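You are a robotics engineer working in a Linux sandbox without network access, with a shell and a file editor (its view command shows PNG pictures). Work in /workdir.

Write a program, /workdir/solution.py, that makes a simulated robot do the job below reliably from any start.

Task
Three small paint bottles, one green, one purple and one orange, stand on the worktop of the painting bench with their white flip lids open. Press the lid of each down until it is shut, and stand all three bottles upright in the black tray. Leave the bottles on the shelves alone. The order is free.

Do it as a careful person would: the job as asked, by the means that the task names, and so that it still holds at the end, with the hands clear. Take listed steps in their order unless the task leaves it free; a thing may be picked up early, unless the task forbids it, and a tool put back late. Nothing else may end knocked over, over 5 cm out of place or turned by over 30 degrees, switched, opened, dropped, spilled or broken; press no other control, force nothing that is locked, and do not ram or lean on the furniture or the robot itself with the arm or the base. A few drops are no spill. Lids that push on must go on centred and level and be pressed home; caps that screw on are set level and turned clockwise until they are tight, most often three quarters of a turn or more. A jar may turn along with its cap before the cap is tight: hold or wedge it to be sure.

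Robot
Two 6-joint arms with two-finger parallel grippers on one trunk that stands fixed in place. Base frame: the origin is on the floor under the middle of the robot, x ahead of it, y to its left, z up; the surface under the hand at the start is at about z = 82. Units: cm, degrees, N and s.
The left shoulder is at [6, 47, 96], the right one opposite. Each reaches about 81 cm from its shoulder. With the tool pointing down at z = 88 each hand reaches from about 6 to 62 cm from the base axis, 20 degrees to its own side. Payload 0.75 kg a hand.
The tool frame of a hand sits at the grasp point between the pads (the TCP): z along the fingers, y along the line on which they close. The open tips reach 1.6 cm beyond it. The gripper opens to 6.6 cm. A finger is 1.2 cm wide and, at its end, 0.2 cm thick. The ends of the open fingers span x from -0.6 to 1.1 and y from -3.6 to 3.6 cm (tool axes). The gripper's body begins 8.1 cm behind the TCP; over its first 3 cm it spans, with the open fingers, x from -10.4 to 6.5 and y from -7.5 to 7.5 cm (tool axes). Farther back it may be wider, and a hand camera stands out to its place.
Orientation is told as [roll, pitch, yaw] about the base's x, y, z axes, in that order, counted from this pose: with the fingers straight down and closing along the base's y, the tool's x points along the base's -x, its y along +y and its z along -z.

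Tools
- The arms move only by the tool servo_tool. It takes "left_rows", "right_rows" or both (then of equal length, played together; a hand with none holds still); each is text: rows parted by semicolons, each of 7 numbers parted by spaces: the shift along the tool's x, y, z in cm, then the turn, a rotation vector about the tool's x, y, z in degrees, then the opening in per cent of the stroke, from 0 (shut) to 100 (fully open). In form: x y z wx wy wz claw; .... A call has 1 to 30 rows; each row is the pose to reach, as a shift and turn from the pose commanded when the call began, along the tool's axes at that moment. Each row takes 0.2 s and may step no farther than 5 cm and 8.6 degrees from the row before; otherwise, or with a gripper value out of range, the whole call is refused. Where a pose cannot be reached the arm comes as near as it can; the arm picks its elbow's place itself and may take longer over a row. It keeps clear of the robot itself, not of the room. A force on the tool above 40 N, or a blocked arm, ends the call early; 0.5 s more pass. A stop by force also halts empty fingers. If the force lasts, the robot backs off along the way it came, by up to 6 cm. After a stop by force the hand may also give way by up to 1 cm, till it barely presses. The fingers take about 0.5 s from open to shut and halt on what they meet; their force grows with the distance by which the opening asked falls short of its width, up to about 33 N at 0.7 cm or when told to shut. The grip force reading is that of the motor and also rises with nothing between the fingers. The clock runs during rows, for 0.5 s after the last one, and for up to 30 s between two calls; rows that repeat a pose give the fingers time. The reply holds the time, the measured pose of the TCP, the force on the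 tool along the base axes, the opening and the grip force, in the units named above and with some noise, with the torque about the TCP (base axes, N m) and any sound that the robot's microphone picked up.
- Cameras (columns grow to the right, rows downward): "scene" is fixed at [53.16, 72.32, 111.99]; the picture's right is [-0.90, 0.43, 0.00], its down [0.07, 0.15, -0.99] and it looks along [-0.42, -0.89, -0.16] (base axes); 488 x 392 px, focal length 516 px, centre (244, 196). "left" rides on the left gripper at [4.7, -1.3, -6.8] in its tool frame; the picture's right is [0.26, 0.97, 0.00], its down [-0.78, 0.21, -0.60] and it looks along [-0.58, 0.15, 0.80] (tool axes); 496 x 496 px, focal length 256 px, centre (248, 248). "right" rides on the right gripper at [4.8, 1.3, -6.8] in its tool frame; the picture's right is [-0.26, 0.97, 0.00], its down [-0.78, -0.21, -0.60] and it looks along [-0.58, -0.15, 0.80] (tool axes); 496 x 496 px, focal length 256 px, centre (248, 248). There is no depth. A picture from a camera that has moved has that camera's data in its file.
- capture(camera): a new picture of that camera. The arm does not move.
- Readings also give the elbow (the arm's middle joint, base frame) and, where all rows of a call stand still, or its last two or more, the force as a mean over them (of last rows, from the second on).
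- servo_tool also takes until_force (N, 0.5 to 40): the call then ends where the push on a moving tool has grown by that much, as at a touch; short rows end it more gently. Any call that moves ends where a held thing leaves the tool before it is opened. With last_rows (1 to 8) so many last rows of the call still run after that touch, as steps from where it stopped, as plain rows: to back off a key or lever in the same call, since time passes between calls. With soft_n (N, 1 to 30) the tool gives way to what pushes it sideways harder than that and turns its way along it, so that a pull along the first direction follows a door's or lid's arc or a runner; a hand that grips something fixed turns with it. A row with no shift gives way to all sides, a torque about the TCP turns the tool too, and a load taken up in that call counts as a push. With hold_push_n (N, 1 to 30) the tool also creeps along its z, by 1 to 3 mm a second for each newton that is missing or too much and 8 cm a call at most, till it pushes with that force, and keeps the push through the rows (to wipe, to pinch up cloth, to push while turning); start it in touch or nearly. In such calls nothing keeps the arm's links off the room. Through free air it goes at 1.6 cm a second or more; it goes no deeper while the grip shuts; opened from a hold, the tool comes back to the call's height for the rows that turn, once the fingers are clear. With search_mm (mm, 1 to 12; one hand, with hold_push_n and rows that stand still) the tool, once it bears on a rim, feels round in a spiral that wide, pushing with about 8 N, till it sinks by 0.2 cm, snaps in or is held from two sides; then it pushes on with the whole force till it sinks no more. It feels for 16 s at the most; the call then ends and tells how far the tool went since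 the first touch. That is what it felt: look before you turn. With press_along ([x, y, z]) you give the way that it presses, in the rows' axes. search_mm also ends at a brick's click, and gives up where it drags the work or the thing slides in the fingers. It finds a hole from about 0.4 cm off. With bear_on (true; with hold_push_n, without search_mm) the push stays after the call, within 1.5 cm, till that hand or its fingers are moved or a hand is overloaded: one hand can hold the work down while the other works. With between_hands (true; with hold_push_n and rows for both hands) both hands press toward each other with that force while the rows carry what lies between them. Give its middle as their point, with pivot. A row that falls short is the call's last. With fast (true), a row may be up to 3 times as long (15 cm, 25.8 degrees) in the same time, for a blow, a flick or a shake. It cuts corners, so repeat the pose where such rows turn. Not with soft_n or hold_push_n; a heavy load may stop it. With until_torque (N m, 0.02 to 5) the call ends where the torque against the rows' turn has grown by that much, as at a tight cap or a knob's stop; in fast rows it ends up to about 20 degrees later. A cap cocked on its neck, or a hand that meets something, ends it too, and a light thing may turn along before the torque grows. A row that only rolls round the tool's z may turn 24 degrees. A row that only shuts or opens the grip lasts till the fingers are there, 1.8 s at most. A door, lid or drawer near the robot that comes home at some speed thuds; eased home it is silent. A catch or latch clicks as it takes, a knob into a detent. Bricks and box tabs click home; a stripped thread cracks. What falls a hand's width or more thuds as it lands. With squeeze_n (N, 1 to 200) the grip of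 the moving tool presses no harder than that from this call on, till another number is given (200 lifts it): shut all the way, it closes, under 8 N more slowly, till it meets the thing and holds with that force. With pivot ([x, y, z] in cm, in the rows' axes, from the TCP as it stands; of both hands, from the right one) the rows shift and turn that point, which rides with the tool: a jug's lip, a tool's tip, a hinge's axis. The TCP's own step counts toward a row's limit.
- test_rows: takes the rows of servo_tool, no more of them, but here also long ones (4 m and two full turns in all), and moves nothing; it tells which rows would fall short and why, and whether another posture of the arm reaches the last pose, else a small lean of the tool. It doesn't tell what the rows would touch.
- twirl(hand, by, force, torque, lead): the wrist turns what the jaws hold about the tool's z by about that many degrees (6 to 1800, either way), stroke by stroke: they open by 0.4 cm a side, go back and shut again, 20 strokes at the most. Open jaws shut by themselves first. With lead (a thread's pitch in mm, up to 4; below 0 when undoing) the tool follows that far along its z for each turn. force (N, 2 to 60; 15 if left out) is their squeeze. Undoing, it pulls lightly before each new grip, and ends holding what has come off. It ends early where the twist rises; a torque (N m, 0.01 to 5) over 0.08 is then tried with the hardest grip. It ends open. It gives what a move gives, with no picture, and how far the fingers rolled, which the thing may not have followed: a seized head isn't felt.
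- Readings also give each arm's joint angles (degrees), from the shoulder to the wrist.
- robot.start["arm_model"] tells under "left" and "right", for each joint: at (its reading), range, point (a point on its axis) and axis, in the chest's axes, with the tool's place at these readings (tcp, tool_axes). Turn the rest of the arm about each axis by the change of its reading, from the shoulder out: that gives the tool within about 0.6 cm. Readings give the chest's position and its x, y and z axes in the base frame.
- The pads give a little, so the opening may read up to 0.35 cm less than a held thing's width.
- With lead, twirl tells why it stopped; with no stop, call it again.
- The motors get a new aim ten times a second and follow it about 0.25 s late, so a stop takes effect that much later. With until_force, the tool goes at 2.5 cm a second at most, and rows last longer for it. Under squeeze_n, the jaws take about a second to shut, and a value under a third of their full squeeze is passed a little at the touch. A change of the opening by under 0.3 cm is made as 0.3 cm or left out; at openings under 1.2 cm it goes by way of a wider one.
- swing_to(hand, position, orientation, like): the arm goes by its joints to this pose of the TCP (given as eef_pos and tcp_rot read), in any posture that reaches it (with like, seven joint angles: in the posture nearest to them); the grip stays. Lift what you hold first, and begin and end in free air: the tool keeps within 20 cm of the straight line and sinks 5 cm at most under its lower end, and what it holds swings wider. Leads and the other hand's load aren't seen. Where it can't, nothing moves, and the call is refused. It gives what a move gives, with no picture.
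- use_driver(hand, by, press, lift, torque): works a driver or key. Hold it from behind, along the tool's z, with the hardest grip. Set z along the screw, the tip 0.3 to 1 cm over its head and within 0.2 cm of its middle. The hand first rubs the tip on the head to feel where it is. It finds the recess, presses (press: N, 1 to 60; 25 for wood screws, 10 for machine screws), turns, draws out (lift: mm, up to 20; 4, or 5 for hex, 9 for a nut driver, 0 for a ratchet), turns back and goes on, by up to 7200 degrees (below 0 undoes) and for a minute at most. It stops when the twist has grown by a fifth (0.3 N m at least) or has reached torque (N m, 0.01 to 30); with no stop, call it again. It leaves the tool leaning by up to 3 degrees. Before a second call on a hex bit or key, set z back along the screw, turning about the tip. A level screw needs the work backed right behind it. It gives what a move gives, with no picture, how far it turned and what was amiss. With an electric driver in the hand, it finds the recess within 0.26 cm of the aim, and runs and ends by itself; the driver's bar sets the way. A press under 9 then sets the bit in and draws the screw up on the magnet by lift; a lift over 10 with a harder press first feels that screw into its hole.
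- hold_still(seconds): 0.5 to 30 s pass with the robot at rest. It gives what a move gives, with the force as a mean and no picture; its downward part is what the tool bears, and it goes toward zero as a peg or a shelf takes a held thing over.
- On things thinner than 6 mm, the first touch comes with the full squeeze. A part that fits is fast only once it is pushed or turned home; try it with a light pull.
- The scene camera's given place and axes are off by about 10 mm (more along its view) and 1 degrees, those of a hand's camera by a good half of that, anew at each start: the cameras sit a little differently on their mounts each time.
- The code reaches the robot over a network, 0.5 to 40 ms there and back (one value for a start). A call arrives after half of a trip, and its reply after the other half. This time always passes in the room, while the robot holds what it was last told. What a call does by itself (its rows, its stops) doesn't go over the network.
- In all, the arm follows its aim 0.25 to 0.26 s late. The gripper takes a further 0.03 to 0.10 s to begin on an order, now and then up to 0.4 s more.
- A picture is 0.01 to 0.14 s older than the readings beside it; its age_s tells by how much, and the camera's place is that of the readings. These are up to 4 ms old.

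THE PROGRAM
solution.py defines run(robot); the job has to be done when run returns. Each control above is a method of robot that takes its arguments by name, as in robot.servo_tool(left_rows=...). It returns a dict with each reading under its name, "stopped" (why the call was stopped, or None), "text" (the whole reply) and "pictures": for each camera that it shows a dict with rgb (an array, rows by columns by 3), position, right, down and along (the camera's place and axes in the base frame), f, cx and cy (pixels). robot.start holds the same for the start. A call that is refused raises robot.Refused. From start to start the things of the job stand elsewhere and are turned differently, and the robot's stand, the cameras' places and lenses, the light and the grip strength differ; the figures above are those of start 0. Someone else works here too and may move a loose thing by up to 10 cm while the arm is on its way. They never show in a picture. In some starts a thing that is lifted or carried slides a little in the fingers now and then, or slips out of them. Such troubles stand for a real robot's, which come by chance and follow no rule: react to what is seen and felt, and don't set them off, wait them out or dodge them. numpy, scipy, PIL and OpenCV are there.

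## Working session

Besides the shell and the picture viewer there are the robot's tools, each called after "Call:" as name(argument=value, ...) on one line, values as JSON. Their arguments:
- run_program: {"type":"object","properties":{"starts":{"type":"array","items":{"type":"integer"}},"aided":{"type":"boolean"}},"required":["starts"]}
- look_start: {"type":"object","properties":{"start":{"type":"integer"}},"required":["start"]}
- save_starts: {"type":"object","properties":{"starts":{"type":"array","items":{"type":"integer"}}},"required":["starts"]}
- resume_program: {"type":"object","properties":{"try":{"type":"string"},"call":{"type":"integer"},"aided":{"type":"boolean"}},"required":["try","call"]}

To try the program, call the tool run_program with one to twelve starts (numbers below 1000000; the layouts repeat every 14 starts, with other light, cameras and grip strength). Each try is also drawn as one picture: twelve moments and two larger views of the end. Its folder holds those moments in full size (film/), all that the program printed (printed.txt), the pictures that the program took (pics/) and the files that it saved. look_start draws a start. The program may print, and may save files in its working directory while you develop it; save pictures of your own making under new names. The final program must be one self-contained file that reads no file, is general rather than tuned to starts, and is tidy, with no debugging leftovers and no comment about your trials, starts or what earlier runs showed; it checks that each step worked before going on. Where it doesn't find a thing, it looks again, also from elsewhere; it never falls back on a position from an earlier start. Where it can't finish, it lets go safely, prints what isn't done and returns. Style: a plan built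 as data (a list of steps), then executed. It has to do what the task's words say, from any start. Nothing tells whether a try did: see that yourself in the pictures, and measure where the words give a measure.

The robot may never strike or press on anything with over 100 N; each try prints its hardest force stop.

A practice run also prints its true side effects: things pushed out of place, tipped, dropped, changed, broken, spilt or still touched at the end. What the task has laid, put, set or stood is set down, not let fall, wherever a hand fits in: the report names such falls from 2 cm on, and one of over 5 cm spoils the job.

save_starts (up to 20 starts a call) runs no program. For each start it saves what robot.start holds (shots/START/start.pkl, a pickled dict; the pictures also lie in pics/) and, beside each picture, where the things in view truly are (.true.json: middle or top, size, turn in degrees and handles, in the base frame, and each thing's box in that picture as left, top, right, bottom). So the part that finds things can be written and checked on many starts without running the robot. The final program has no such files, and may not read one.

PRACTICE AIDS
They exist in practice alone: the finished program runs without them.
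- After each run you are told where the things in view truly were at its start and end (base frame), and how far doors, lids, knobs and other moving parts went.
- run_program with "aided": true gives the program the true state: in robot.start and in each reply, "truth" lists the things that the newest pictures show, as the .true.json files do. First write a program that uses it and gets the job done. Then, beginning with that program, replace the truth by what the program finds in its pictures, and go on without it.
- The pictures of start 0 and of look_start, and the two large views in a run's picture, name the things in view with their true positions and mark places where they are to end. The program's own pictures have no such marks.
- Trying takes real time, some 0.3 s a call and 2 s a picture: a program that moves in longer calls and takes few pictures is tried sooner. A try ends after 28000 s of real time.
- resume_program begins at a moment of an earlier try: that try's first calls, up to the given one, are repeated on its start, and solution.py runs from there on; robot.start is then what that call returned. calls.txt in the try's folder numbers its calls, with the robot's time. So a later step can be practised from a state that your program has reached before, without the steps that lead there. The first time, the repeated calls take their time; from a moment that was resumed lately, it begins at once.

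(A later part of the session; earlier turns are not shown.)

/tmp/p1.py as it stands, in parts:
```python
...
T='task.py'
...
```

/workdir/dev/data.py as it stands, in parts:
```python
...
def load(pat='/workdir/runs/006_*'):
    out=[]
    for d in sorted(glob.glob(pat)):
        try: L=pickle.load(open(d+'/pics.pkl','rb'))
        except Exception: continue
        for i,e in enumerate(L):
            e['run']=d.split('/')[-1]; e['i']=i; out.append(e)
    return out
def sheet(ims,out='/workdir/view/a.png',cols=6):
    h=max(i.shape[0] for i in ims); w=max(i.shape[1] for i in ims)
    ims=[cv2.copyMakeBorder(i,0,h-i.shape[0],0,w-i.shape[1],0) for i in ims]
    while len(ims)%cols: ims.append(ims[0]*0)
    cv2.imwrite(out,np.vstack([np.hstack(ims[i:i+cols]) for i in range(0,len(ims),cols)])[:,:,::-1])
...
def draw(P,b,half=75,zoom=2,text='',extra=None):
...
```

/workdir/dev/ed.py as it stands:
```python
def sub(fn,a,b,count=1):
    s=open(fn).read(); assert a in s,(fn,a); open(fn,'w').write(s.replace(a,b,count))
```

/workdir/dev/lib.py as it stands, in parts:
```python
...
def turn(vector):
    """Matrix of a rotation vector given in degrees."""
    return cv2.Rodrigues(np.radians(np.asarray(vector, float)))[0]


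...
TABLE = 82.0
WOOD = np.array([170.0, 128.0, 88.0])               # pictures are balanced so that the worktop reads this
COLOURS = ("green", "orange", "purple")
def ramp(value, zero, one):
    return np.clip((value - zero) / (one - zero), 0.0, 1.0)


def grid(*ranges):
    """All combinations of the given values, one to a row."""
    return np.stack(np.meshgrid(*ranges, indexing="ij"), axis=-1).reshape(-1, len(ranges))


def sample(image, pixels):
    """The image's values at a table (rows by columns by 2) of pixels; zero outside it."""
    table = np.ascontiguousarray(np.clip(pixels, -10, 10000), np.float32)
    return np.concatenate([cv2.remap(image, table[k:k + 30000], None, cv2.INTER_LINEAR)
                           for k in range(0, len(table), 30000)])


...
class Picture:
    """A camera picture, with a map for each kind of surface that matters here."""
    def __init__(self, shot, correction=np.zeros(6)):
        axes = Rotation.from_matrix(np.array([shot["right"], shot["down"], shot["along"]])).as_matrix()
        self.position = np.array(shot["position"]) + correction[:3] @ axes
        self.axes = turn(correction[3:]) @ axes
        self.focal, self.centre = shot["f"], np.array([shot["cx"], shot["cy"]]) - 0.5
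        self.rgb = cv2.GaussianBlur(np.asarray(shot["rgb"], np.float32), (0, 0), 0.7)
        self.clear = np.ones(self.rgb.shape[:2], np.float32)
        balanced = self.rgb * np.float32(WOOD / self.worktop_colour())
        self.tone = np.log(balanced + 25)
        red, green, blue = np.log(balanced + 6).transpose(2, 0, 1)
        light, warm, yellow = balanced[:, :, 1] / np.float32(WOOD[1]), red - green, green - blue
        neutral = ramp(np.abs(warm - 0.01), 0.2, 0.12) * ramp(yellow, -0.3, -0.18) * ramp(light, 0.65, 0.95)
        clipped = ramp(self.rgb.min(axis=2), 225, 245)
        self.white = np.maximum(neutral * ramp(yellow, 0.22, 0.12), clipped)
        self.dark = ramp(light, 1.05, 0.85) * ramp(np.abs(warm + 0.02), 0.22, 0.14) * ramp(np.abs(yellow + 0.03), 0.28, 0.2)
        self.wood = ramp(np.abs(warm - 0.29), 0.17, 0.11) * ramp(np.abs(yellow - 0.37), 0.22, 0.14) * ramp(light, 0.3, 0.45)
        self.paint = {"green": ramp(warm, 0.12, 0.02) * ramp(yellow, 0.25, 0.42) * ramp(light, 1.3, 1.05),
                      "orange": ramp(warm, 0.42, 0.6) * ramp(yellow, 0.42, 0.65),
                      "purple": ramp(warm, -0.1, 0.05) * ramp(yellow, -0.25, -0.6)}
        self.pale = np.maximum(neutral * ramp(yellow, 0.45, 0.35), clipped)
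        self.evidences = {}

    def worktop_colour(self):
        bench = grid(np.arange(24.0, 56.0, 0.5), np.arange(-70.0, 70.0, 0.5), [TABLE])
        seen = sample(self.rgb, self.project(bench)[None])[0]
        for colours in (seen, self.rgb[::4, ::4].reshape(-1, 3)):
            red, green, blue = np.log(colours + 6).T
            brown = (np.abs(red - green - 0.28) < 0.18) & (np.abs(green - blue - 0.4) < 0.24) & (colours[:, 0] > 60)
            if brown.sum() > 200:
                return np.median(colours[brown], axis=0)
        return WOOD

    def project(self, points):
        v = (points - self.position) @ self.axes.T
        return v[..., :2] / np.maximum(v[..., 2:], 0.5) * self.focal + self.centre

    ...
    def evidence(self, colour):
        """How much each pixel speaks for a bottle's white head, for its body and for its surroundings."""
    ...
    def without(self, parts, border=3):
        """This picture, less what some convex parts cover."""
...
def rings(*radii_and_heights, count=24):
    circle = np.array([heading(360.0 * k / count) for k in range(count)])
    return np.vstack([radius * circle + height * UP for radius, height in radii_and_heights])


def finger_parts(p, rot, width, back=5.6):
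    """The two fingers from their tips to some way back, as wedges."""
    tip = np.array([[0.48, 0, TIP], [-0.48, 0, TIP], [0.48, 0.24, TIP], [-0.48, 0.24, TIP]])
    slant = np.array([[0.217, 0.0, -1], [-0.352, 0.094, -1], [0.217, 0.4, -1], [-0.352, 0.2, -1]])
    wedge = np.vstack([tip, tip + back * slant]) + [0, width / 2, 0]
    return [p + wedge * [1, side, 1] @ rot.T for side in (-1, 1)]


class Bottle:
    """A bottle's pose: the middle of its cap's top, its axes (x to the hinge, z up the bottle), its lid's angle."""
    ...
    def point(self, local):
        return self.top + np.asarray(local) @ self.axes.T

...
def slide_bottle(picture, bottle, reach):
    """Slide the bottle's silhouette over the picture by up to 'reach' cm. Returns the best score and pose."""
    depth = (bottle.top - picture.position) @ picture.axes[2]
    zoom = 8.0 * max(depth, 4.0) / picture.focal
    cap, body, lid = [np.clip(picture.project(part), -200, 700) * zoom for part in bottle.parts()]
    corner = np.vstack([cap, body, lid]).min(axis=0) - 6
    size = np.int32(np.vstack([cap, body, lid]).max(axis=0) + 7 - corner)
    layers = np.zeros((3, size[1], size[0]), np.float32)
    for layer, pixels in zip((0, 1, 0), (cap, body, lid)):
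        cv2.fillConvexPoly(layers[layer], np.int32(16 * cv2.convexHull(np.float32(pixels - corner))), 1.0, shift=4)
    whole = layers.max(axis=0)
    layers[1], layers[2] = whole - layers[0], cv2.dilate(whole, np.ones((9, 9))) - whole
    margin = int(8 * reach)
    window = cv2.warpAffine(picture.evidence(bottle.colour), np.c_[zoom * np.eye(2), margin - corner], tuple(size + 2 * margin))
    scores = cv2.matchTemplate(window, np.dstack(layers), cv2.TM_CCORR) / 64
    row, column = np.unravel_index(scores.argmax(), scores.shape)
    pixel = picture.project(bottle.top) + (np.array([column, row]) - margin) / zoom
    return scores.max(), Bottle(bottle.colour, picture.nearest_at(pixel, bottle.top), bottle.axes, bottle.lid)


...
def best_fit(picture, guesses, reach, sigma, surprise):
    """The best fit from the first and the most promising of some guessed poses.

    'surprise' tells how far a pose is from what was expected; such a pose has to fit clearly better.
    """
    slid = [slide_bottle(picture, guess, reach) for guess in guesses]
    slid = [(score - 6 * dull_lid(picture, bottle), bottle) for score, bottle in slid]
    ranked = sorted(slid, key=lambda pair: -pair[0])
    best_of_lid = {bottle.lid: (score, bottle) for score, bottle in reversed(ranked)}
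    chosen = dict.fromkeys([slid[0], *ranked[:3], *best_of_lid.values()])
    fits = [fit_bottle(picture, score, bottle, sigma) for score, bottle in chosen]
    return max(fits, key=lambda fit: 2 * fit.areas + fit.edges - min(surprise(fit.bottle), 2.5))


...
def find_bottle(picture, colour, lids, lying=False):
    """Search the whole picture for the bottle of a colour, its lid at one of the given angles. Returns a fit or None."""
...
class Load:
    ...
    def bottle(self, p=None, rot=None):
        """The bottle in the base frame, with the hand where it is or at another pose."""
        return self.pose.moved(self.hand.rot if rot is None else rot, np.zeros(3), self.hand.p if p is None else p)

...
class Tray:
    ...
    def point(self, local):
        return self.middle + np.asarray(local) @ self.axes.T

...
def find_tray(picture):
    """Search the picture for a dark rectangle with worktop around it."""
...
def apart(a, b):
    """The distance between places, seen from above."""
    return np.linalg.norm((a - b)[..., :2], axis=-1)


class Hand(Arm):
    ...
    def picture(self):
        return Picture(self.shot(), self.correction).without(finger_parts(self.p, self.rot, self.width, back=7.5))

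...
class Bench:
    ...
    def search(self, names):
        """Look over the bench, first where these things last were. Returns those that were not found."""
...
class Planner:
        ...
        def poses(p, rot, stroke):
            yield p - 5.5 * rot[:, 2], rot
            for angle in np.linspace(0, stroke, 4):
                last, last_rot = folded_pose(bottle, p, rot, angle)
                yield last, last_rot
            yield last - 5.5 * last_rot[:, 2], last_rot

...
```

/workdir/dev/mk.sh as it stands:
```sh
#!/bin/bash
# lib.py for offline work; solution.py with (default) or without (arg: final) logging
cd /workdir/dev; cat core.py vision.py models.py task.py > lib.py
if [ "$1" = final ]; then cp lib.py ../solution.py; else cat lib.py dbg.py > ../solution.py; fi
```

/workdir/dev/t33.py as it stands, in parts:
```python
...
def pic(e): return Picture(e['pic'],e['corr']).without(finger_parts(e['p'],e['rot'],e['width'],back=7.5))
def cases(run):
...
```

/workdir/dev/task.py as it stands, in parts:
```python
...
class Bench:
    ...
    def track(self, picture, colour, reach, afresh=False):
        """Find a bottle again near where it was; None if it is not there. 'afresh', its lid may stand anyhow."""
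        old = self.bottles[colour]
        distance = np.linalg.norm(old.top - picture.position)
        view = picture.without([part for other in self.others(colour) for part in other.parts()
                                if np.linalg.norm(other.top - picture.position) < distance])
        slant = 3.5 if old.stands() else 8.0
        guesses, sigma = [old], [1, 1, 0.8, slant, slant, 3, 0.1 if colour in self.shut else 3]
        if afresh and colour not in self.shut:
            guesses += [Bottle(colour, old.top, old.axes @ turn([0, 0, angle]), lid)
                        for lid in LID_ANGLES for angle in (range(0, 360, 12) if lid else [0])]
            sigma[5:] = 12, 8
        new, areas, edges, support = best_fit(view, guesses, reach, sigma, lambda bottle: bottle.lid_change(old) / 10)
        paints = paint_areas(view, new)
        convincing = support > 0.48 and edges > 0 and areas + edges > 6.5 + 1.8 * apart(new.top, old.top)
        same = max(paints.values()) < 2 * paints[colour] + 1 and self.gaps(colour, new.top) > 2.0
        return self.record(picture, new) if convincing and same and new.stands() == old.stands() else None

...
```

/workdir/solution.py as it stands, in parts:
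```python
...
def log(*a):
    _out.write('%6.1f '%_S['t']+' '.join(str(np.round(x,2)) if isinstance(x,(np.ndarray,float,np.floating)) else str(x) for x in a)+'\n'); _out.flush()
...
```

View /workdir/view/a.png

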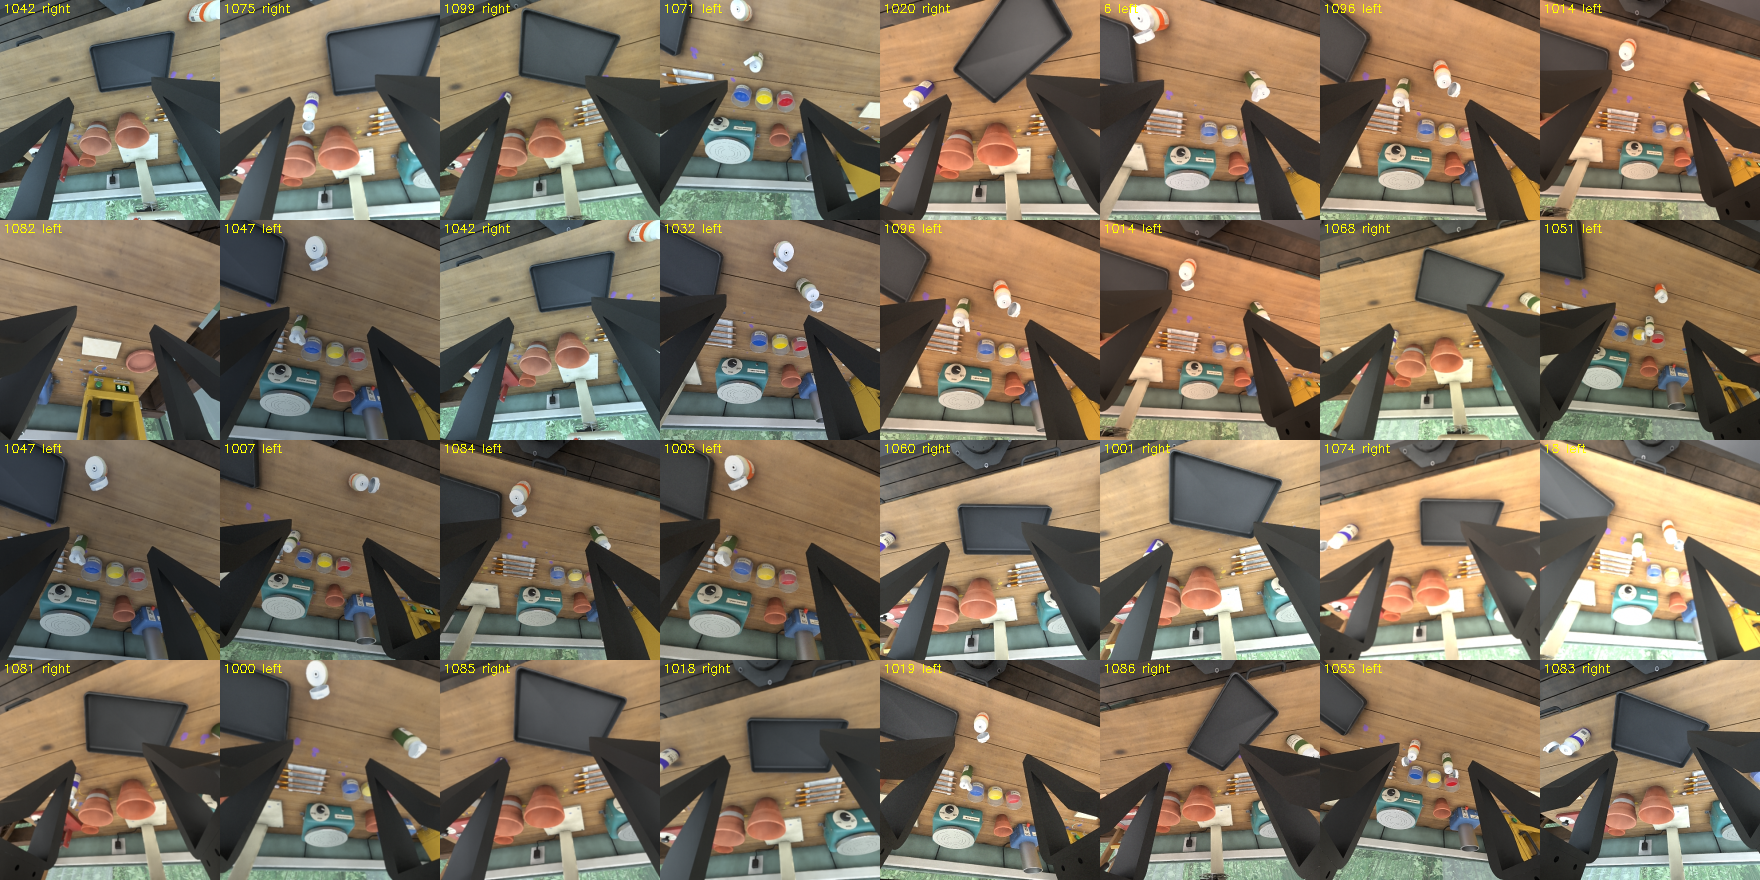

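```bash
cd /workdir/dev; cat > t35.py <<'E'
import pickle,glob
from lib import *
np.set_printoptions(suppress=True,linewidth=200,precision=2)
def chroma(c): l=np.log(c+6); return np.stack([l[...,0]-l[...,1],l[...,1]-l[...,2]],-1)
def wood(P):
    bench = grid(np.arange(24.0, 56.0, 0.5), np.arange(-70.0, 70.0, 0.5), [TABLE])
    for c in (sample(P.rgb,P.project(bench)[None])[0], P.rgb[::4,::4].reshape(-1,3)):
        h=chroma(c); k=(np.abs(h[:,0]-.22)<.24)&(np.abs(h[:,1]-.34)<.22)&(c[:,0]>60)
        if k.sum()>200: return np.median(c[k],axis=0),k.sum()
    return WOOD,0
R=[]
for f in sorted(glob.glob('/workdir/runs/01[4-9]*/pics.pkl')):
    L=pickle.load(open(f,'rb'))
    for n,e in enumerate(L):
        if n<4: continue
        P=Picture(e['pic'],e['corr']).without(finger_parts(e['p'],e['rot'],e['width'],7.5)); w,cnt=wood(P); old=P.worktop_colour()
        r=dict(run=f.split('/')[-2],n=n,side=e['side'],w=w,cnt=cnt,old=old)
        def px(parts,minus=(),er=5):
            m=np.zeros(P.clear.shape,np.uint8)
            for p in parts: cv2.fillConvexPoly(m,np.int32(cv2.convexHull(np.float32(P.project(p)))),1)
            for p in minus: cv2.fillConvexPoly(m,np.int32(cv2.convexHull(np.float32(P.project(p)))),0)
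            return P.rgb[cv2.erode(m,np.ones((er,er)))*P.clear>0][::7]
        for name,parts in e['fits']:
            if name=='track' and np.linalg.norm(parts[0].mean(0)-P.position)<22:
                r['head']=px([parts[0],parts[2]]); r['body']=px([parts[1]],[parts[0],parts[2]])
                c=parts[1].mean(0); ring=c*[1,1,0]+rings((4,TABLE),(6,TABLE),(8,TABLE)); q=P.project(ring)[None]; r['near']=sample(P.rgb,q)[0][sample(P.clear,q)[0]>.99]
            if name=='find_tray': r['tray']=px([parts[0]],er=9)[::8]
        R.append(r)
pickle.dump(R,open('/tmp/col.pkl','wb'))
E
python t35.py; cat > t36.py <<'E'
import pickle
from lib import *
np.set_printoptions(suppress=True,linewidth=200,precision=2)
R=pickle.load(open('/tmp/col.pkl','rb'))
def chroma(c): l=np.log(c+6); return np.stack([l[...,0]-l[...,1],l[...,1]-l[...,2]],-1)
def feat(c,w): b=c*WOOD/w; return np.c_[chroma(b),b[:,1]/WOOD[1]]
Q=[0,0.5,2,10,50,90,98,99.5,100]
print('wood'); print(np.percentile([[*chroma(r['w']),r['w'][1]] for r in R],Q,axis=0).T); print('cnt0',sum(r['cnt']==0 for r in R),len(R))
print('old-new',np.percentile([chroma(r['old'])-chroma(r['w']) for r in R],Q,axis=0).T)
for key in ('head','tray','near'):
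    for q in (20,50,80):
        A=np.array([np.percentile(feat(r[key],r['w']),q,axis=0) for r in R if len(r.get(key,[]))>20]); print(key,q); print(np.percentile(A,Q,axis=0).T)
H=[r for r in R if len(r.get('head',[]))>20]
A=np.array([[*np.median(feat(r['head'],r['w']),axis=0),*chroma(r['w']),r['w'][1]] for r in H]); print(np.corrcoef(A.T)[:3,3:]); print(np.polyfit(A[:,3],A[:,0],1),np.polyfit(A[:,4],A[:,1],1))
for run in ('019_start146','018_start139'):
  for side in ('left','right'):
    print(run,side,np.percentile([[*chroma(r['w']),r['w'][1]] for r in R if r['run']==run and r['side']==side],[0,50,100],axis=0).T.ravel(),np.percentile([np.median(feat(r['head'],r['w']),axis=0) for r in H if r['run']==run and r['side']==side],[0,50,100],axis=0).T.ravel())
E
python t36.py
```

```text
wood
[[  0.06   0.07   0.09   0.15   0.2    0.23   0.26   0.26   0.26]
 [  0.16   0.19   0.2    0.24   0.29   0.33   0.36   0.39   0.39]
 [ 81.95  90.61  97.98 107.61 124.14 145.84 162.99 192.29 217.75]]
cnt0 0 2652
old-new [[-0.   -0.   -0.   -0.    0.    0.01  0.06  0.2   0.34]
 [-0.01 -0.   -0.   -0.    0.    0.01  0.04  0.15  0.21]]
head 20
[[-0.02 -0.01 -0.01  0.    0.02  0.06  0.09  0.11  0.15]
 [-0.01 -0.    0.    0.01  0.04  0.08  0.13  0.16  0.19]
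 [ 0.63  0.76  0.87  1.12  1.54  1.76  1.87  1.91  1.96]]
head 50
[[-0.01  0.    0.01  0.01  0.04  0.08  0.11  0.15  0.2 ]
 [ 0.    0.01  0.01  0.02  0.05  0.1   0.15  0.17  0.2 ]
 [ 0.94  1.12  1.26  1.47  1.74  1.94  2.02  2.06  2.16]]
head 80
[[-0.    0.01  0.01  0.02  0.05  0.1   0.14  0.19  0.21]
 [ 0.01  0.02  0.02  0.03  0.06  0.12  0.17  0.19  0.22]
 [ 1.1   1.26  1.44  1.61  1.84  2.02  2.1   2.15  2.21]]
tray 20
[[-0.04 -0.02 -0.01  0.    0.01  0.03  0.06  0.07  0.09]
 [-0.04 -0.02 -0.02 -0.01  0.    0.04  0.09  0.11  0.12]
 [ 0.31  0.31  0.32  0.36  0.43  0.49  0.52  0.54  0.55]]
tray 50
[[-0.01 -0.01 -0.    0.01  0.03  0.04  0.07  0.08  0.1 ]
 [-0.02 -0.01 -0.01  0.    0.01  0.05  0.1   0.12  0.13]
 [ 0.39  0.39  0.42  0.45  0.52  0.58  0.62  0.65  0.73]]
tray 80
[[ 0.01  0.01  0.01  0.02  0.04  0.07  0.11  0.14  0.16]
 [-0.01  0.    0.    0.01  0.03  0.07  0.15  0.17  0.17]
 [ 0.46  0.46  0.48  0.52  0.58  0.69  1.02  1.2   1.64]]
near 20
[[-0.02 -0.    0.01  0.03  0.24  0.26  0.28  0.3   0.31]
 [-0.49 -0.01 -0.01  0.01  0.29  0.33  0.35  0.38  0.41]
 [ 0.3   0.35  0.39  0.46  0.86  0.93  0.96  0.97  1.01]]
near 50
[[-0.    0.01  0.02  0.04  0.27  0.28  0.3   0.32  0.33]
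 [-0.01  0.    0.01  0.03  0.33  0.36  0.39  0.42  0.47]
 [ 0.34  0.43  0.47  0.56  0.97  1.04  1.08  1.1   1.12]]
near 80
[[0.01 0.03 0.05 0.12 0.28 0.3  0.32 0.34 0.36]
 [0.01 0.03 0.04 0.2  0.35 0.38 0.41 0.44 0.5 ]
 [0.45 0.56 0.72 0.95 1.08 1.19 1.4  1.58 1.74]]
[[-0.56 -0.49  0.67]
 [-0.64 -0.76  0.51]
 [ 0.28  0.27 -0.43]]
[-0.44  0.13] [-0.69  0.25]
019_start146 left [  0.06   0.07   0.08   0.17   0.2    0.21 145.16 160.9  187.52] [0.04 0.1  0.2  0.07 0.15 0.17 1.33 1.54 1.74]
019_start146 right [  0.12   0.14   0.17   0.22   0.25   0.28 111.33 128.97 156.93] [0.03 0.05 0.1  0.04 0.07 0.13 1.53 1.79 1.9 ]
018_start139 left [  0.16   0.22   0.23   0.19   0.32   0.34 128.79 145.09 162.38] [0.03 0.05 0.13 0.03 0.06 0.2  1.23 1.57 1.76]
018_start139 right [  0.2    0.24   0.25   0.25   0.34   0.36 112.96 128.28 158.34] [0.02 0.05 0.16 0.01 0.04 0.19 0.94 1.71 1.85]
```

```bash
cd /workdir/dev; cat > t37.py <<'E'
import pickle
from lib import *
np.set_printoptions(suppress=True,linewidth=200,precision=3)
R=pickle.load(open('/tmp/col.pkl','rb'))
def chroma(c): l=np.log(c+6); return np.stack([l[...,0]-l[...,1],l[...,1]-l[...,2]],-1)
Q=[0,0.5,2,10,50,90,98,99.5,100]
for key in ('head','tray'):
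  H=[r for r in R if len(r.get(key,[]))>20]
  W=np.array([chroma(r['w']) for r in H]); G=np.log([r['w'][1]/125 for r in H]); Hc=np.array([np.median(chroma(r[key]),axis=0) for r in H]); d=W-Hc
  print(key,'raw',np.percentile(Hc,Q,axis=0).T,'\nd',np.percentile(d,Q,axis=0).T,np.corrcoef(d.T)[0,1])
  for name,X in (('w',np.c_[np.ones(len(H)),W]),('sum',np.c_[np.ones(len(H)),W.sum(1)]),('w+g',np.c_[np.ones(len(H)),W,G]),('sum+g',np.c_[np.ones(len(H)),W.sum(1),G])):
    co=np.linalg.lstsq(X,d,rcond=None)[0]; res=d-X@co; print(name,co.T,'\n',np.percentile(res,Q,axis=0).T)
  if key=='head':
    for k in np.argsort(d.sum(1))[:14]: print(H[k]['run'],H[k]['n'],H[k]['w'].round(),np.median(H[k]['head'],axis=0).round(),W[k],Hc[k])
E
python t37.py
```

```text
head raw [[-0.163 -0.129 -0.11  -0.069 -0.035 -0.     0.025  0.039  0.092]
 [-0.092 -0.079 -0.069 -0.047 -0.013  0.013  0.031  0.064  0.087]] 
d [[0.073 0.122 0.162 0.194 0.234 0.259 0.266 0.269 0.278]
 [0.162 0.192 0.209 0.257 0.308 0.333 0.342 0.347 0.351]] 0.8288187189383256
w [[0.135 0.347 0.094]
 [0.117 0.065 0.598]] 
 [[-0.113 -0.076 -0.05  -0.031  0.004  0.025  0.038  0.047  0.056]
 [-0.115 -0.075 -0.043 -0.026  0.001  0.024  0.041  0.053  0.057]]
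sum [[0.125 0.218]
 [0.139 0.336]] 
 [[-0.11  -0.081 -0.051 -0.031  0.005  0.026  0.036  0.044  0.051]
 [-0.126 -0.083 -0.046 -0.027  0.001  0.025  0.045  0.062  0.069]]
w+g [[ 0.158  0.173  0.136 -0.113]
 [ 0.135 -0.064  0.629 -0.084]] 
 [[-0.102 -0.063 -0.044 -0.024  0.002  0.021  0.031  0.039  0.057]
 [-0.109 -0.064 -0.041 -0.022  0.001  0.022  0.033  0.043  0.052]]
sum+g [[ 0.157  0.154 -0.114]
 [ 0.159  0.296 -0.071]] 
 [[-0.102 -0.064 -0.044 -0.024  0.002  0.021  0.031  0.039  0.057]
 [-0.116 -0.076 -0.044 -0.023  0.001  0.024  0.037  0.045  0.066]]
019_start146 69 [178. 166. 136.] [253. 254. 254.] [0.068 0.193] [-0.006 -0.   ]
018_start139 75 [195. 158. 122.] [168. 152. 139.] [0.199 0.248] [0.084 0.085]
019_start146 12 [174. 161. 129.] [252. 255. 254.] [0.073 0.21 ] [-0.008 -0.   ]
019_start146 11 [165. 153. 123.] [251. 254. 254.] [0.073 0.213] [-0.015 -0.   ]
019_start146 54 [180. 167. 136.] [245. 254. 254.] [0.072 0.2  ] [-0.03 -0.  ]
019_start146 70 [181. 168. 136.] [246. 254. 254.] [0.072 0.201] [-0.03  -0.001]
019_start146 57 [175. 162. 132.] [246. 254. 254.] [0.073 0.2  ] [-0.032 -0.   ]
018_start139 17 [185. 157. 129.] [199. 194. 183.] [0.157 0.192] [0.013 0.03 ]
019_start146 43 [179. 167. 136.] [243. 254. 254.] [0.072 0.198] [-0.038 -0.   ]
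014_start107 18 [179. 156. 126.] [168. 170. 164.] [0.131 0.207] [-0.002  0.031]
016_start126 68 [162. 143. 118.] [190. 195. 193.] [0.126 0.178] [-0.027  0.009]
018_start139 92 [182. 146. 109.] [151. 137. 126.] [0.214 0.281] [0.092 0.082]
017_start136 59 [179. 155. 128.] [254. 254. 254.] [0.141 0.182] [-0.003 -0.   ]
019_start146 13 [178. 166. 135.] [237. 254. 254.] [0.069 0.197] [-0.066 -0.   ]
tray raw [[-0.186 -0.17  -0.137 -0.082 -0.041 -0.002  0.013  0.016  0.02 ]
 [-0.129 -0.122 -0.094 -0.081 -0.039 -0.001  0.042  0.045  0.046]] 
d [[0.172 0.184 0.192 0.225 0.242 0.258 0.265 0.268 0.271]
 [0.22  0.234 0.249 0.303 0.339 0.353 0.36  0.362 0.363]] 0.7599394665171865
w [[ 0.204 -0.016  0.137]
 [ 0.233 -0.243  0.497]] 
 [[-0.057 -0.048 -0.041 -0.016  0.002  0.017  0.025  0.031  0.035]
 [-0.08  -0.074 -0.051 -0.023  0.004  0.019  0.026  0.031  0.034]]
sum [[0.207 0.069]
 [0.248 0.17 ]] 
 [[-0.06  -0.05  -0.041 -0.016  0.002  0.015  0.028  0.031  0.032]
 [-0.093 -0.087 -0.06  -0.024  0.002  0.022  0.031  0.037  0.044]]
w+g [[ 0.212 -0.096  0.167 -0.055]
 [ 0.237 -0.275  0.509 -0.022]] 
 [[-0.044 -0.043 -0.037 -0.014  0.001  0.013  0.024  0.028  0.028]
 [-0.076 -0.068 -0.05  -0.024  0.003  0.02   0.026  0.03   0.032]]
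sum+g [[ 0.216  0.053 -0.047]
 [ 0.248  0.17   0.001]] 
 [[-0.049 -0.045 -0.04  -0.014  0.002  0.015  0.023  0.026  0.034]
 [-0.093 -0.087 -0.06  -0.024  0.002  0.022  0.031  0.037  0.045]]
```

```bash
cd /workdir/dev; cp lib.py /tmp/lib_old.py; python - <<'E'
from ed import sub
sub('vision.py','''        balanced = self.rgb * np.float32(WOOD / self.worktop_colour())
        self.tone = np.log(balanced + 25)
        red, green, blue = np.log(balanced + 6).transpose(2, 0, 1)
        light, warm, yellow = balanced[:, :, 1] / np.float32(WOOD[1]), red - green, green - blue
        neutral = ramp(np.abs(warm - 0.01), 0.2, 0.12) * ramp(yellow, -0.3, -0.18) * ramp(light, 0.65, 0.95)
        clipped = ramp(self.rgb.min(axis=2), 225, 245)
        self.white = np.maximum(neutral * ramp(yellow, 0.22, 0.12), clipped)
        self.dark = ramp(light, 1.05, 0.85) * ramp(np.abs(warm + 0.02), 0.22, 0.14) * ramp(np.abs(yellow + 0.03), 0.28, 0.2)
        self.wood = ramp(np.abs(warm - 0.29), 0.17, 0.11) * ramp(np.abs(yellow - 0.37), 0.22, 0.14) * ramp(light, 0.3, 0.45)
''','''        worktop = self.worktop_colour()
        balanced = self.rgb * np.float32(WOOD / worktop)
        vivid = np.clip(0.5 + hues(worktop).sum(), 0.7, 1.05)       # a greyish worktop means a washed-out picture
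        warm, yellow = np.float32(hues(WOOD) + (hues(balanced) - hues(WOOD)) / vivid).transpose(2, 0, 1)
        light = balanced[:, :, 1] / np.float32(WOOD[1])
        neutral = window(warm, 0.02, 0.12, 0.19) * ramp(yellow, -0.3, -0.18) * ramp(light, 0.65, 0.95)
        clipped = ramp(self.rgb.min(axis=2), 225, 245)
        self.tone = np.log(balanced + 25)
        self.white = np.maximum(neutral * ramp(yellow, 0.22, 0.12), clipped)
        self.dark = window(warm, -0.02, 0.14, 0.22) * window(yellow, -0.03, 0.2, 0.28) * ramp(light, 1.05, 0.85)
        self.wood = window(warm, 0.29, 0.11, 0.17) * window(yellow, 0.37, 0.14, 0.22) * ramp(light, 0.3, 0.45)
''')
sub('vision.py','''            red, green, blue = np.log(colours + 6).T
            brown = (np.abs(red - green - 0.28) < 0.18) & (np.abs(green - blue - 0.4) < 0.24) & (colours[:, 0] > 60)
''','''            warm, yellow = hues(colours).T
            brown = (-0.05 < warm) & (warm < 0.5) & (0.1 < yellow) & (yellow < 0.6) & (warm + yellow > 0.15)
            brown &= colours[:, 0] > 60
''')
sub('vision.py','''def grid(*ranges):''','''def window(value, middle, one, zero):
    return ramp(np.abs(value - middle), zero, one)


def hues(colours):
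    """How warm (red over green) and how yellow (green over blue) some colours are, whatever their brightness."""
    return -np.diff(np.log(colours + 6), axis=-1)


def grid(*ranges):''')
sub('models.py','''    window = cv2.warpAffine(picture.evidence(bottle.colour), np.c_[zoom * np.eye(2), margin - corner], tuple(size + 2 * margin))
    scores = cv2.matchTemplate(window, np.dstack(layers), cv2.TM_CCORR) / 64
''','''    to_patch = np.c_[zoom * np.eye(2), margin - corner]
    patch = cv2.warpAffine(picture.evidence(bottle.colour), to_patch, tuple(size + 2 * margin))
    scores = cv2.matchTemplate(patch, np.dstack(layers), cv2.TM_CCORR) / 64
''')
E
./mk.sh; cat > t38.py <<'E'
import sys,pickle,glob,re
sys.path.insert(0,'/tmp')
import lib,lib_old
from t33 import cases
from lib import *
np.set_printoptions(suppress=True,linewidth=200,precision=2)
def tf(rgb,k):
    x=np.float32(rgb)
    if k=='bright': x=x*1.4
    if k=='dim': x=x*0.6
    if k=='cool': x=x*[0.88,1,1.12]
    if k=='hot': x=x*[1.18,1,0.88]
    if k=='wash': x=255*(x/255)**0.7
    if k=='green': x=x*[0.92,1.06,0.92]
    return np.uint8(np.clip(x,0,255))
KS=sys.argv[2].split(','); out={}; every=int(sys.argv[1]); i=0
for run in sorted(glob.glob('/workdir/runs/01[589]*')):
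    L=pickle.load(open(run+'/pics.pkl','rb'))
    for n,col,reach,old,res in cases(run):
        e=L[n]; i+=1
        if e['width']<4 or (i%every and 'None' not in res): continue
        m=re.search(r'\[([^\]]*)\] h(-?\d+) lid(-?\d+)',res)
        if m: old=Bottle(col,np.array(m[1].split(),float)+[.3,-.3,.2],turn([0,0,float(m[2])]),float(m[3]))
        if np.linalg.norm(old.top-e['pic']['position'])>22: continue
        for k in KS:
            row=[]
            for M in (lib_old,lib):
                P=M.Picture(dict(e['pic'],rgb=tf(e['pic']['rgb'],k)),e['corr']).without(finger_parts(e['p'],e['rot'],e['width'],back=7.5))
                f=M.best_fit(P,[old],reach,[1,1,.8,3.5,3.5,3,3],lambda b:0)
                ok=f.support>0.48 and f.edges>0 and f.areas+f.edges>6.5+1.8*apart(f.bottle.top,old.top)
                row+=[ok,f.areas,f.edges,f.support]
            out.setdefault(k,[]).append(row)
            if not row[4] and k=='id': print(run[-12:],n,col,np.array(row,float))
for k,A in out.items():
    A=np.array(A,float); print(k,len(A),'fail',(1-A[:,[0,4]]).sum(0),'p2',np.percentile(A[:,[1,2,3,5,6,7]],2,axis=0),'med',np.median(A[:,[1,2,3,5,6,7]],axis=0))
E
(python t38.py 3 id,bright,dim > /tmp/a.txt & python t38.py 3 cool,hot,wash,green > /tmp/b.txt; wait); cat /tmp/a.txt /tmp/b.txt
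```

```text
018_start134 38 purple [ 0.    4.22 -4.12  0.25  0.    4.26 -4.15  0.25]
019_start139 28 green [ 0.    6.69 -7.01  0.24  0.    6.78 -6.46  0.26]
019_start146 78 green [  0.     6.64 -11.44   0.08   0.     1.8   -1.16   0.38]
id 299 fail [11.  3.] p2 [ 2.07 -7.01  0.17  4.27  4.25  0.67] med [8.72 8.88 0.88 8.9  9.06 0.89]
bright 299 fail [10.  3.] p2 [ 5.76 -1.51  0.4   5.89  2.93  0.59] med [9.05 8.55 0.87 9.19 8.64 0.87]
dim 299 fail [10.  4.] p2 [ 1.54 -7.2   0.22  2.96  4.34  0.63] med [8.62 8.88 0.88 8.88 9.1  0.89]
cool 299 fail [110.  20.] p2 [ -6.51 -13.48   0.02   1.43 -12.19   0.07] med [7.59 6.65 0.78 9.35 8.74 0.87]
hot 299 fail [10. 18.] p2 [-2.53  3.73  0.67 -7.19 -5.39  0.29] med [8.56 8.73 0.88 8.41 8.68 0.88]
wash 299 fail [38.  7.] p2 [ -0.09 -13.12   0.08   2.39   2.69   0.61] med [5.96 8.06 0.87 8.05 8.73 0.89]
green 299 fail [133.   5.] p2 [-10.59 -12.84   0.02   2.82   4.09   0.6 ] med [4.45 6.07 0.75 8.73 8.97 0.88]
```

```bash
cd /workdir/dev; cat > t39.py <<'E'
import pickle,glob
from lib import *
np.set_printoptions(suppress=True,linewidth=200,precision=3)
R=pickle.load(open('/tmp/col.pkl','rb')); Q=[0,0.5,2,10,50,90,98,99.5,100]; run=None; A=[]; B=[]
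for r in R:
    if r['run']!=run: run=r['run']; L=pickle.load(open('/workdir/runs/%s/pics.pkl'%run,'rb'))
    rgb=cv2.GaussianBlur(np.float32(L[r['n']]['pic']['rgb']),(0,0),.7); low=rgb[248::4,::4].reshape(-1,3)
    cast=np.median(hues(low[low[:,1]<=np.percentile(low[:,1],20)]),axis=0); A.append([*cast,*hues(r['w'])])
    if len(r.get('head',[]))>20: B.append([*cast,*hues(r['w']),*np.median(hues(r['head']),axis=0)])
A,B=np.array(A),np.array(B); print(np.percentile(A[:,:2],Q,axis=0).T); print(np.percentile(A[:,2:]-A[:,:2],Q,axis=0).T); print(np.percentile(B[:,4:]-B[:,:2],Q,axis=0).T); print(np.corrcoef(B.T))
E
python t39.py
```

```text
[[-0.153 -0.132 -0.097 -0.04   0.009  0.061  0.096  0.12   0.188]
 [-0.065 -0.039 -0.021  0.003  0.05   0.103  0.142  0.181  0.284]]
[[-0.027  0.031  0.094  0.139  0.193  0.224  0.236  0.244  0.261]
 [-0.072  0.068  0.121  0.174  0.244  0.284  0.304  0.312  0.331]]
[[-0.195 -0.127 -0.101 -0.08  -0.048 -0.011  0.025  0.06   0.108]
 [-0.247 -0.168 -0.133 -0.111 -0.065 -0.03   0.003  0.036  0.065]]
[[1.    0.772 0.664 0.363 0.711 0.471]
 [0.772 1.    0.342 0.309 0.477 0.543]
 [0.664 0.342 1.    0.796 0.674 0.389]
 [0.363 0.309 0.796 1.    0.495 0.531]
 [0.711 0.477 0.674 0.495 1.    0.75 ]
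 [0.471 0.543 0.389 0.531 0.75  1.   ]]
```

```bash
cd /workdir/dev; python - <<'E'
from ed import sub
sub('vision.py','''            warm, yellow = hues(colours).T
            brown = (-0.05 < warm) & (warm < 0.5) & (0.1 < yellow) & (yellow < 0.6) & (warm + yellow > 0.15)
            brown &= colours[:, 0] > 60
            if brown.sum() > 200:
                return np.median(colours[brown], axis=0)
''','''            brownish = colours[(np.abs(hues(colours) - [0.22, 0.35]) < 0.3).all(axis=1) & (colours[:, 0] > 60)]
            if len(brownish) > 200:
                depth = hues(brownish).sum(axis=1)      # under a warm light, grey is a weak brown too
                return np.median(brownish[np.abs(depth - np.percentile(depth, 80, method="lower")) < 0.15], axis=0)
''')
E
./mk.sh; sed -i "s/for M in (lib_old,lib):/for M in (lib,):/; s/            out.setdefault(k,\[\]).append(row)/            row=row*2; out.setdefault(k,[]).append(row)/; s/if not row\[4\] and k=='id': print(run\[-12:\],n,col,np.array(row,float))/if not row[4] and k in ('hot','cool'): print(k,run[-12:],n,col,np.array(row[:4],float),P.worktop_colour(),hues(P.worktop_colour()))/" t38.py; (python t38.py 3 id,bright,dim,green > /tmp/a.txt & python t38.py 3 cool,hot,wash > /tmp/b.txt; wait); cat /tmp/a.txt /tmp/b.txt; python -c "import numpy; print(numpy.__version__)"
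```

```text
id 299 fail [3. 3.] p2 [5.62 4.25 0.65 5.62 4.25 0.65] med [8.97 9.21 0.89 8.97 9.21 0.89]
bright 299 fail [4. 4.] p2 [6.61 3.36 0.56 6.61 3.36 0.56] med [9.19 8.76 0.87 9.19 8.76 0.87]
dim 299 fail [4. 4.] p2 [4.3  4.12 0.63 4.3  4.12 0.63] med [8.99 9.03 0.89 8.99 9.03 0.89]
green 299 fail [4. 4.] p2 [4.17 4.22 0.65 4.17 4.22 0.65] med [8.81 8.97 0.88 8.81 8.97 0.88]
cool 018_start134 38 purple [ 0.    4.63 -4.1   0.25] [136.27 128.26 104.39] [0.06 0.2 ]
hot 018_start134 38 purple [ 0.    4.12 -4.35  0.22] [182.57 128.09  81.64] [0.34 0.43]
hot 019_start139 28 green [ 0.    6.77 -8.    0.2 ] [206.27 141.08  89.81] [0.37 0.43]
cool 019_start146 13 orange [ 0.   -3.15  8.27  0.94] [153.66 161.77 145.7 ] [-0.05  0.1 ]
cool 019_start146 44 green [0.   0.27 7.1  0.93] [159.52 168.29 152.45] [-0.05  0.1 ]
cool 019_start146 66 green [ 0.   -1.67  6.28  0.63] [169.77 181.78 168.3 ] [-0.07  0.07]
hot 019_start146 66 green [ 0.   -1.56  8.59  0.82] [233.92 188.53 139.58] [0.21 0.29]
cool 019_start146 78 green [ 0.   -7.92 -2.58  0.32] [157.98 168.02 153.55] [-0.06  0.09]
hot 019_start146 78 green [ 0.   -3.07 -0.93  0.39] [213.32 169.67 122.1 ] [0.22 0.32]
hot 019_start149 25 orange [0.   0.88 4.97 0.81] [192.38 143.87 102.38] [0.28 0.32]
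cool 299 fail [5. 5.] p2 [0.2  4.49 0.65 0.2  4.49 0.65] med [9.16 9.2  0.88 9.16 9.2  0.88]
hot 299 fail [5. 5.] p2 [1.98 4.19 0.66 1.98 4.19 0.66] med [8.49 8.99 0.88 8.49 8.99 0.88]
wash 299 fail [5. 5.] p2 [2.84 3.32 0.63 2.84 3.32 0.63] med [7.98 8.71 0.88 7.98 8.71 0.88]
2.3.5
```

```bash
cd /workdir/dev; python - <<'E'
from ed import sub
sub('task.py',"edges > 0 and areas + edges > 6.5","edges > 0 and max(areas, 0) + edges > 6.5")
E
./mk.sh; cat > t40.py <<'E'
from t33 import *
ims=[]
for run,nn in (('019_start139',28),('019_start146',78),('019_start146',66),('019_start149',25)):
  run='/workdir/runs/'+run; L=pickle.load(open(run+'/pics.pkl','rb'))
  for n,col,reach,old,res in cases(run):
    if n!=nn: continue
    P=pic(L[n]); f=best_fit(P,[old],reach,[1,1,.8,3.5,3.5,3,3],lambda b:0)
    print(n,col,old.top,old.lid,f.bottle.top,f.bottle.lid,'a%.1f e%.1f s%.2f'%f[1:])
    c=np.int32(P.project(f.bottle.point([0,0,-1.0]))); M=np.array([[2,0,(75-c[0])*2],[0,2,(75-c[1])*2]],float)
    ims+=[draw(P,old),draw(P,f.bottle),cv2.warpAffine(np.uint8(255*np.dstack([P.white,P.pale,P.paint[col]])),M,(300,300))]
sheet(ims,cols=6)
E
python t40.py
```

```text
28 green [50.  15.2 91. ] 79.0 [50.05 14.86 91.48] 78.98188939811195 a6.8 e-7.5 s0.21
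78 green [36.8 26.  91.9] 98.0 [36.52 26.53 91.53] 97.68395432645725 a1.8 e-1.2 s0.38
66 green [36.4 25.9 91.3] 73.0 [36.21 25.54 91.5 ] 73.44770005175087 a7.2 e9.9 s0.78
25 orange [43.2 21.8 91.8] -0.0 [43.12 21.79 91.66] 1.4672217451724188 a9.0 e7.1 s0.84
```

View /workdir/view/a.png

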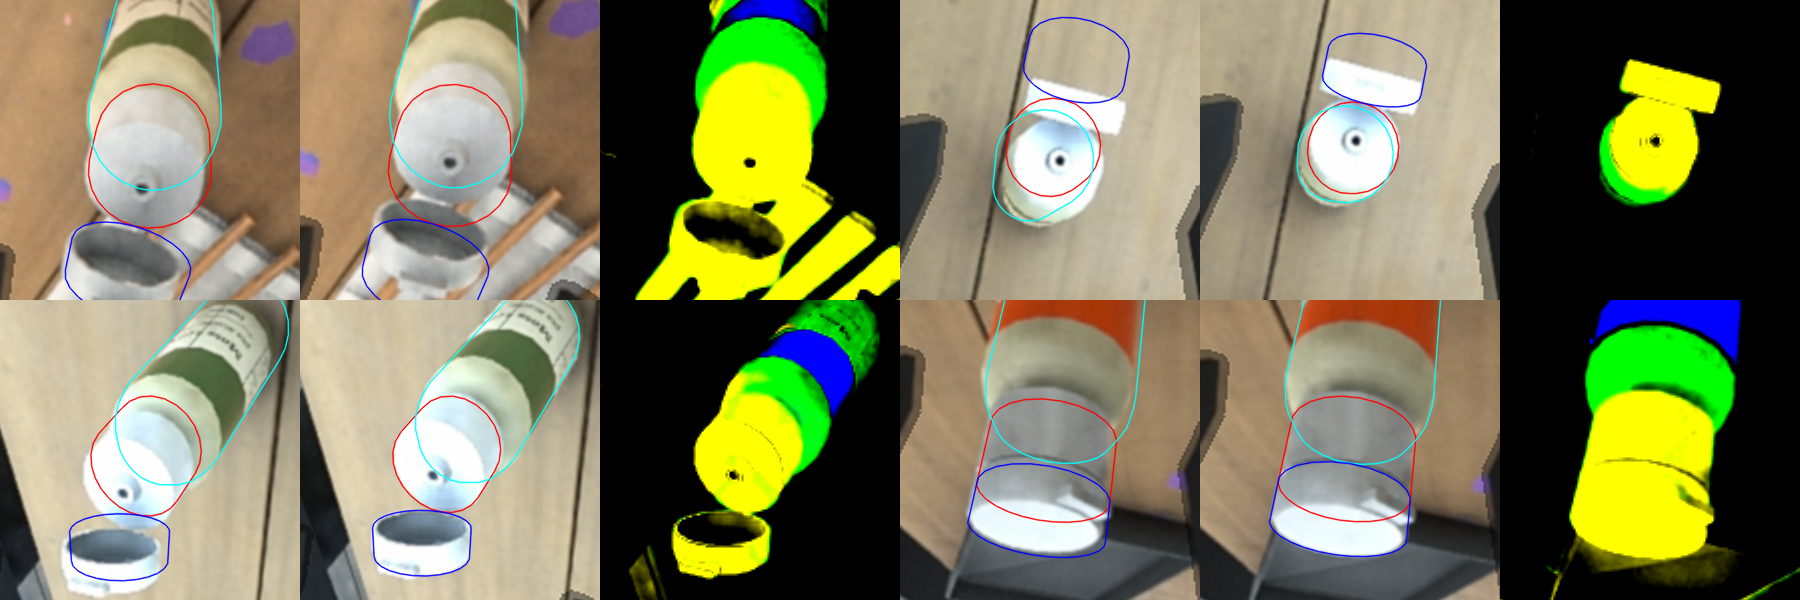

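```bash
cd /workdir/dev; python - <<'E'
from ed import sub
sub('models.py','''    slid = [slide_bottle(picture, guess, reach) for guess in guesses]
''','''    slid = [slide_bottle(picture, guesses[0], 0.25)] + [slide_bottle(picture, guess, reach) for guess in guesses]
''')
sub('models.py','''dict.fromkeys([slid[0], *ranked[:3]''','''dict.fromkeys([*slid[:2], *ranked[:3]''')
sub('models.py','''    """The best fit from the first and the most promising of some guessed poses.
''','''    """The best fit from the first of some guessed poses, as it is and slid, and from the most promising of them.
''')
E
./mk.sh; python t40.py | head -1; cat > t41.py <<'E'
import sys,pickle,glob,re
sys.path.insert(0,'/tmp')
import lib,lib_old
from lib import *
np.set_printoptions(suppress=True,linewidth=200,precision=2)
def tf(rgb,k):
    x=np.float32(rgb)
    x={'id':x,'bright':x*1.4,'dim':x*.6,'cool':x*[.9,1,1.1],'hot':x*[1.18,1,.88],'wash':255*(x/255)**.7}[k]
    return np.uint8(np.clip(x,0,255))
out={}; i=0; KS=['id','bright','dim','cool','hot','wash']
for run in sorted(glob.glob('/workdir/runs/01[589]*'))[int(sys.argv[1])::2]:
    L=pickle.load(open(run+'/pics.pkl','rb'))
    for n,e in enumerate(L):
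        if n<4 or not any(f[0].startswith('find_') for f in e['fits']): continue
        i+=1; k=KS[i%6]
        B=[np.array(t['centre']) for t in e['truth'] if 'bottle' in t['name']]; T=[np.array(t['centre']) for t in e['truth'] if 'size' in t and abs(t['size'][0]-22)<.1]
        lids={}
        for t in e['truth']:
            if 'flip lid' in t['name']: lids[tuple(t['centre'])]=t['now']
        for j,M in enumerate((lib_old,lib)):
            P=M.Picture(dict(e['pic'],rgb=tf(e['pic']['rgb'],k)),e['corr']).without(finger_parts(e['p'],e['rot'],e['width'],back=7.5))
            o=out.setdefault((k,j),np.zeros(5)); o[0]+=1
            for c in COLOURS:
                f=M.find_bottle(P,c,[100.,0.])
                if f and np.linalg.norm(f.bottle.top-P.position)<45:
                    ok=any(apart(b,f.bottle.top)<5 for b in B); o[1+(not ok)]+=1
                    if not ok and j: print('FP',k,run[-12:],n,c,f.bottle.top,f[1:])
            t=M.find_tray(P)
            if t:
                ok=any(apart(b,t.middle)<4 for b in T); o[3+(not ok)]+=1
                if not ok and j: print('FT',k,run[-12:],n,t.middle,T)
for k in sorted(out): print(k,out[k])
E
(python t41.py 0 > /tmp/a.txt & python t41.py 1 > /tmp/b.txt; wait); cat /tmp/a.txt /tmp/b.txt
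```

```text
28 green [50.  15.2 91. ] 79.0 [49.97 15.02 90.89] 80.36478539539172 a6.5 e5.7 s0.64
FT wash 015_start117 4 [35.24 -4.94 80.45] []
FT bright 019_start140 4 [40.26 -9.22 82.15] []
FP hot 019_start144 22 orange [38.89 18.69 91.76] (np.float32(14.853135), np.float64(10.1526767926759), np.float64(0.6532096095733314))
('bright', 0) [29. 45.  0. 15.  1.]
('bright', 1) [29. 45.  0. 15.  1.]
('cool', 0) [29. 41.  0. 14.  0.]
('cool', 1) [29. 44.  0. 14.  0.]
('dim', 0) [29. 49.  0. 15.  0.]
('dim', 1) [29. 49.  0. 15.  0.]
('hot', 0) [28. 42.  1. 18.  0.]
('hot', 1) [28. 42.  1. 18.  0.]
('id', 0) [28. 40.  0. 16.  0.]
('id', 1) [28. 40.  0. 16.  0.]
('wash', 0) [28. 42.  0. 13.  1.]
('wash', 1) [28. 42.  0. 14.  1.]
FT wash 018_start131 4 [35.18 -4.83 80.53] []
FT id 019_start146 47 [ 39.04 -14.05  83.24] []
FT id 019_start146 60 [ 39.02 -14.15  83.22] []
FT id 019_start146 73 [ 39.03 -14.2   83.23] []
('bright', 0) [29. 42.  0. 15.  0.]
('bright', 1) [29. 43.  0. 14.  0.]
('cool', 0) [29. 31.  0. 13.  0.]
('cool', 1) [29. 38.  0. 16.  0.]
('dim', 0) [29. 43.  0. 18.  0.]
('dim', 1) [29. 43.  0. 18.  0.]
('hot', 0) [28. 41.  0. 14.  0.]
('hot', 1) [28. 42.  0. 14.  0.]
('id', 0) [28. 39.  0. 13.  2.]
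('id', 1) [28. 40.  0. 13.  3.]
('wash', 0) [28. 31.  0. 13.  1.]
('wash', 1) [28. 36.  0. 13.  1.]
```

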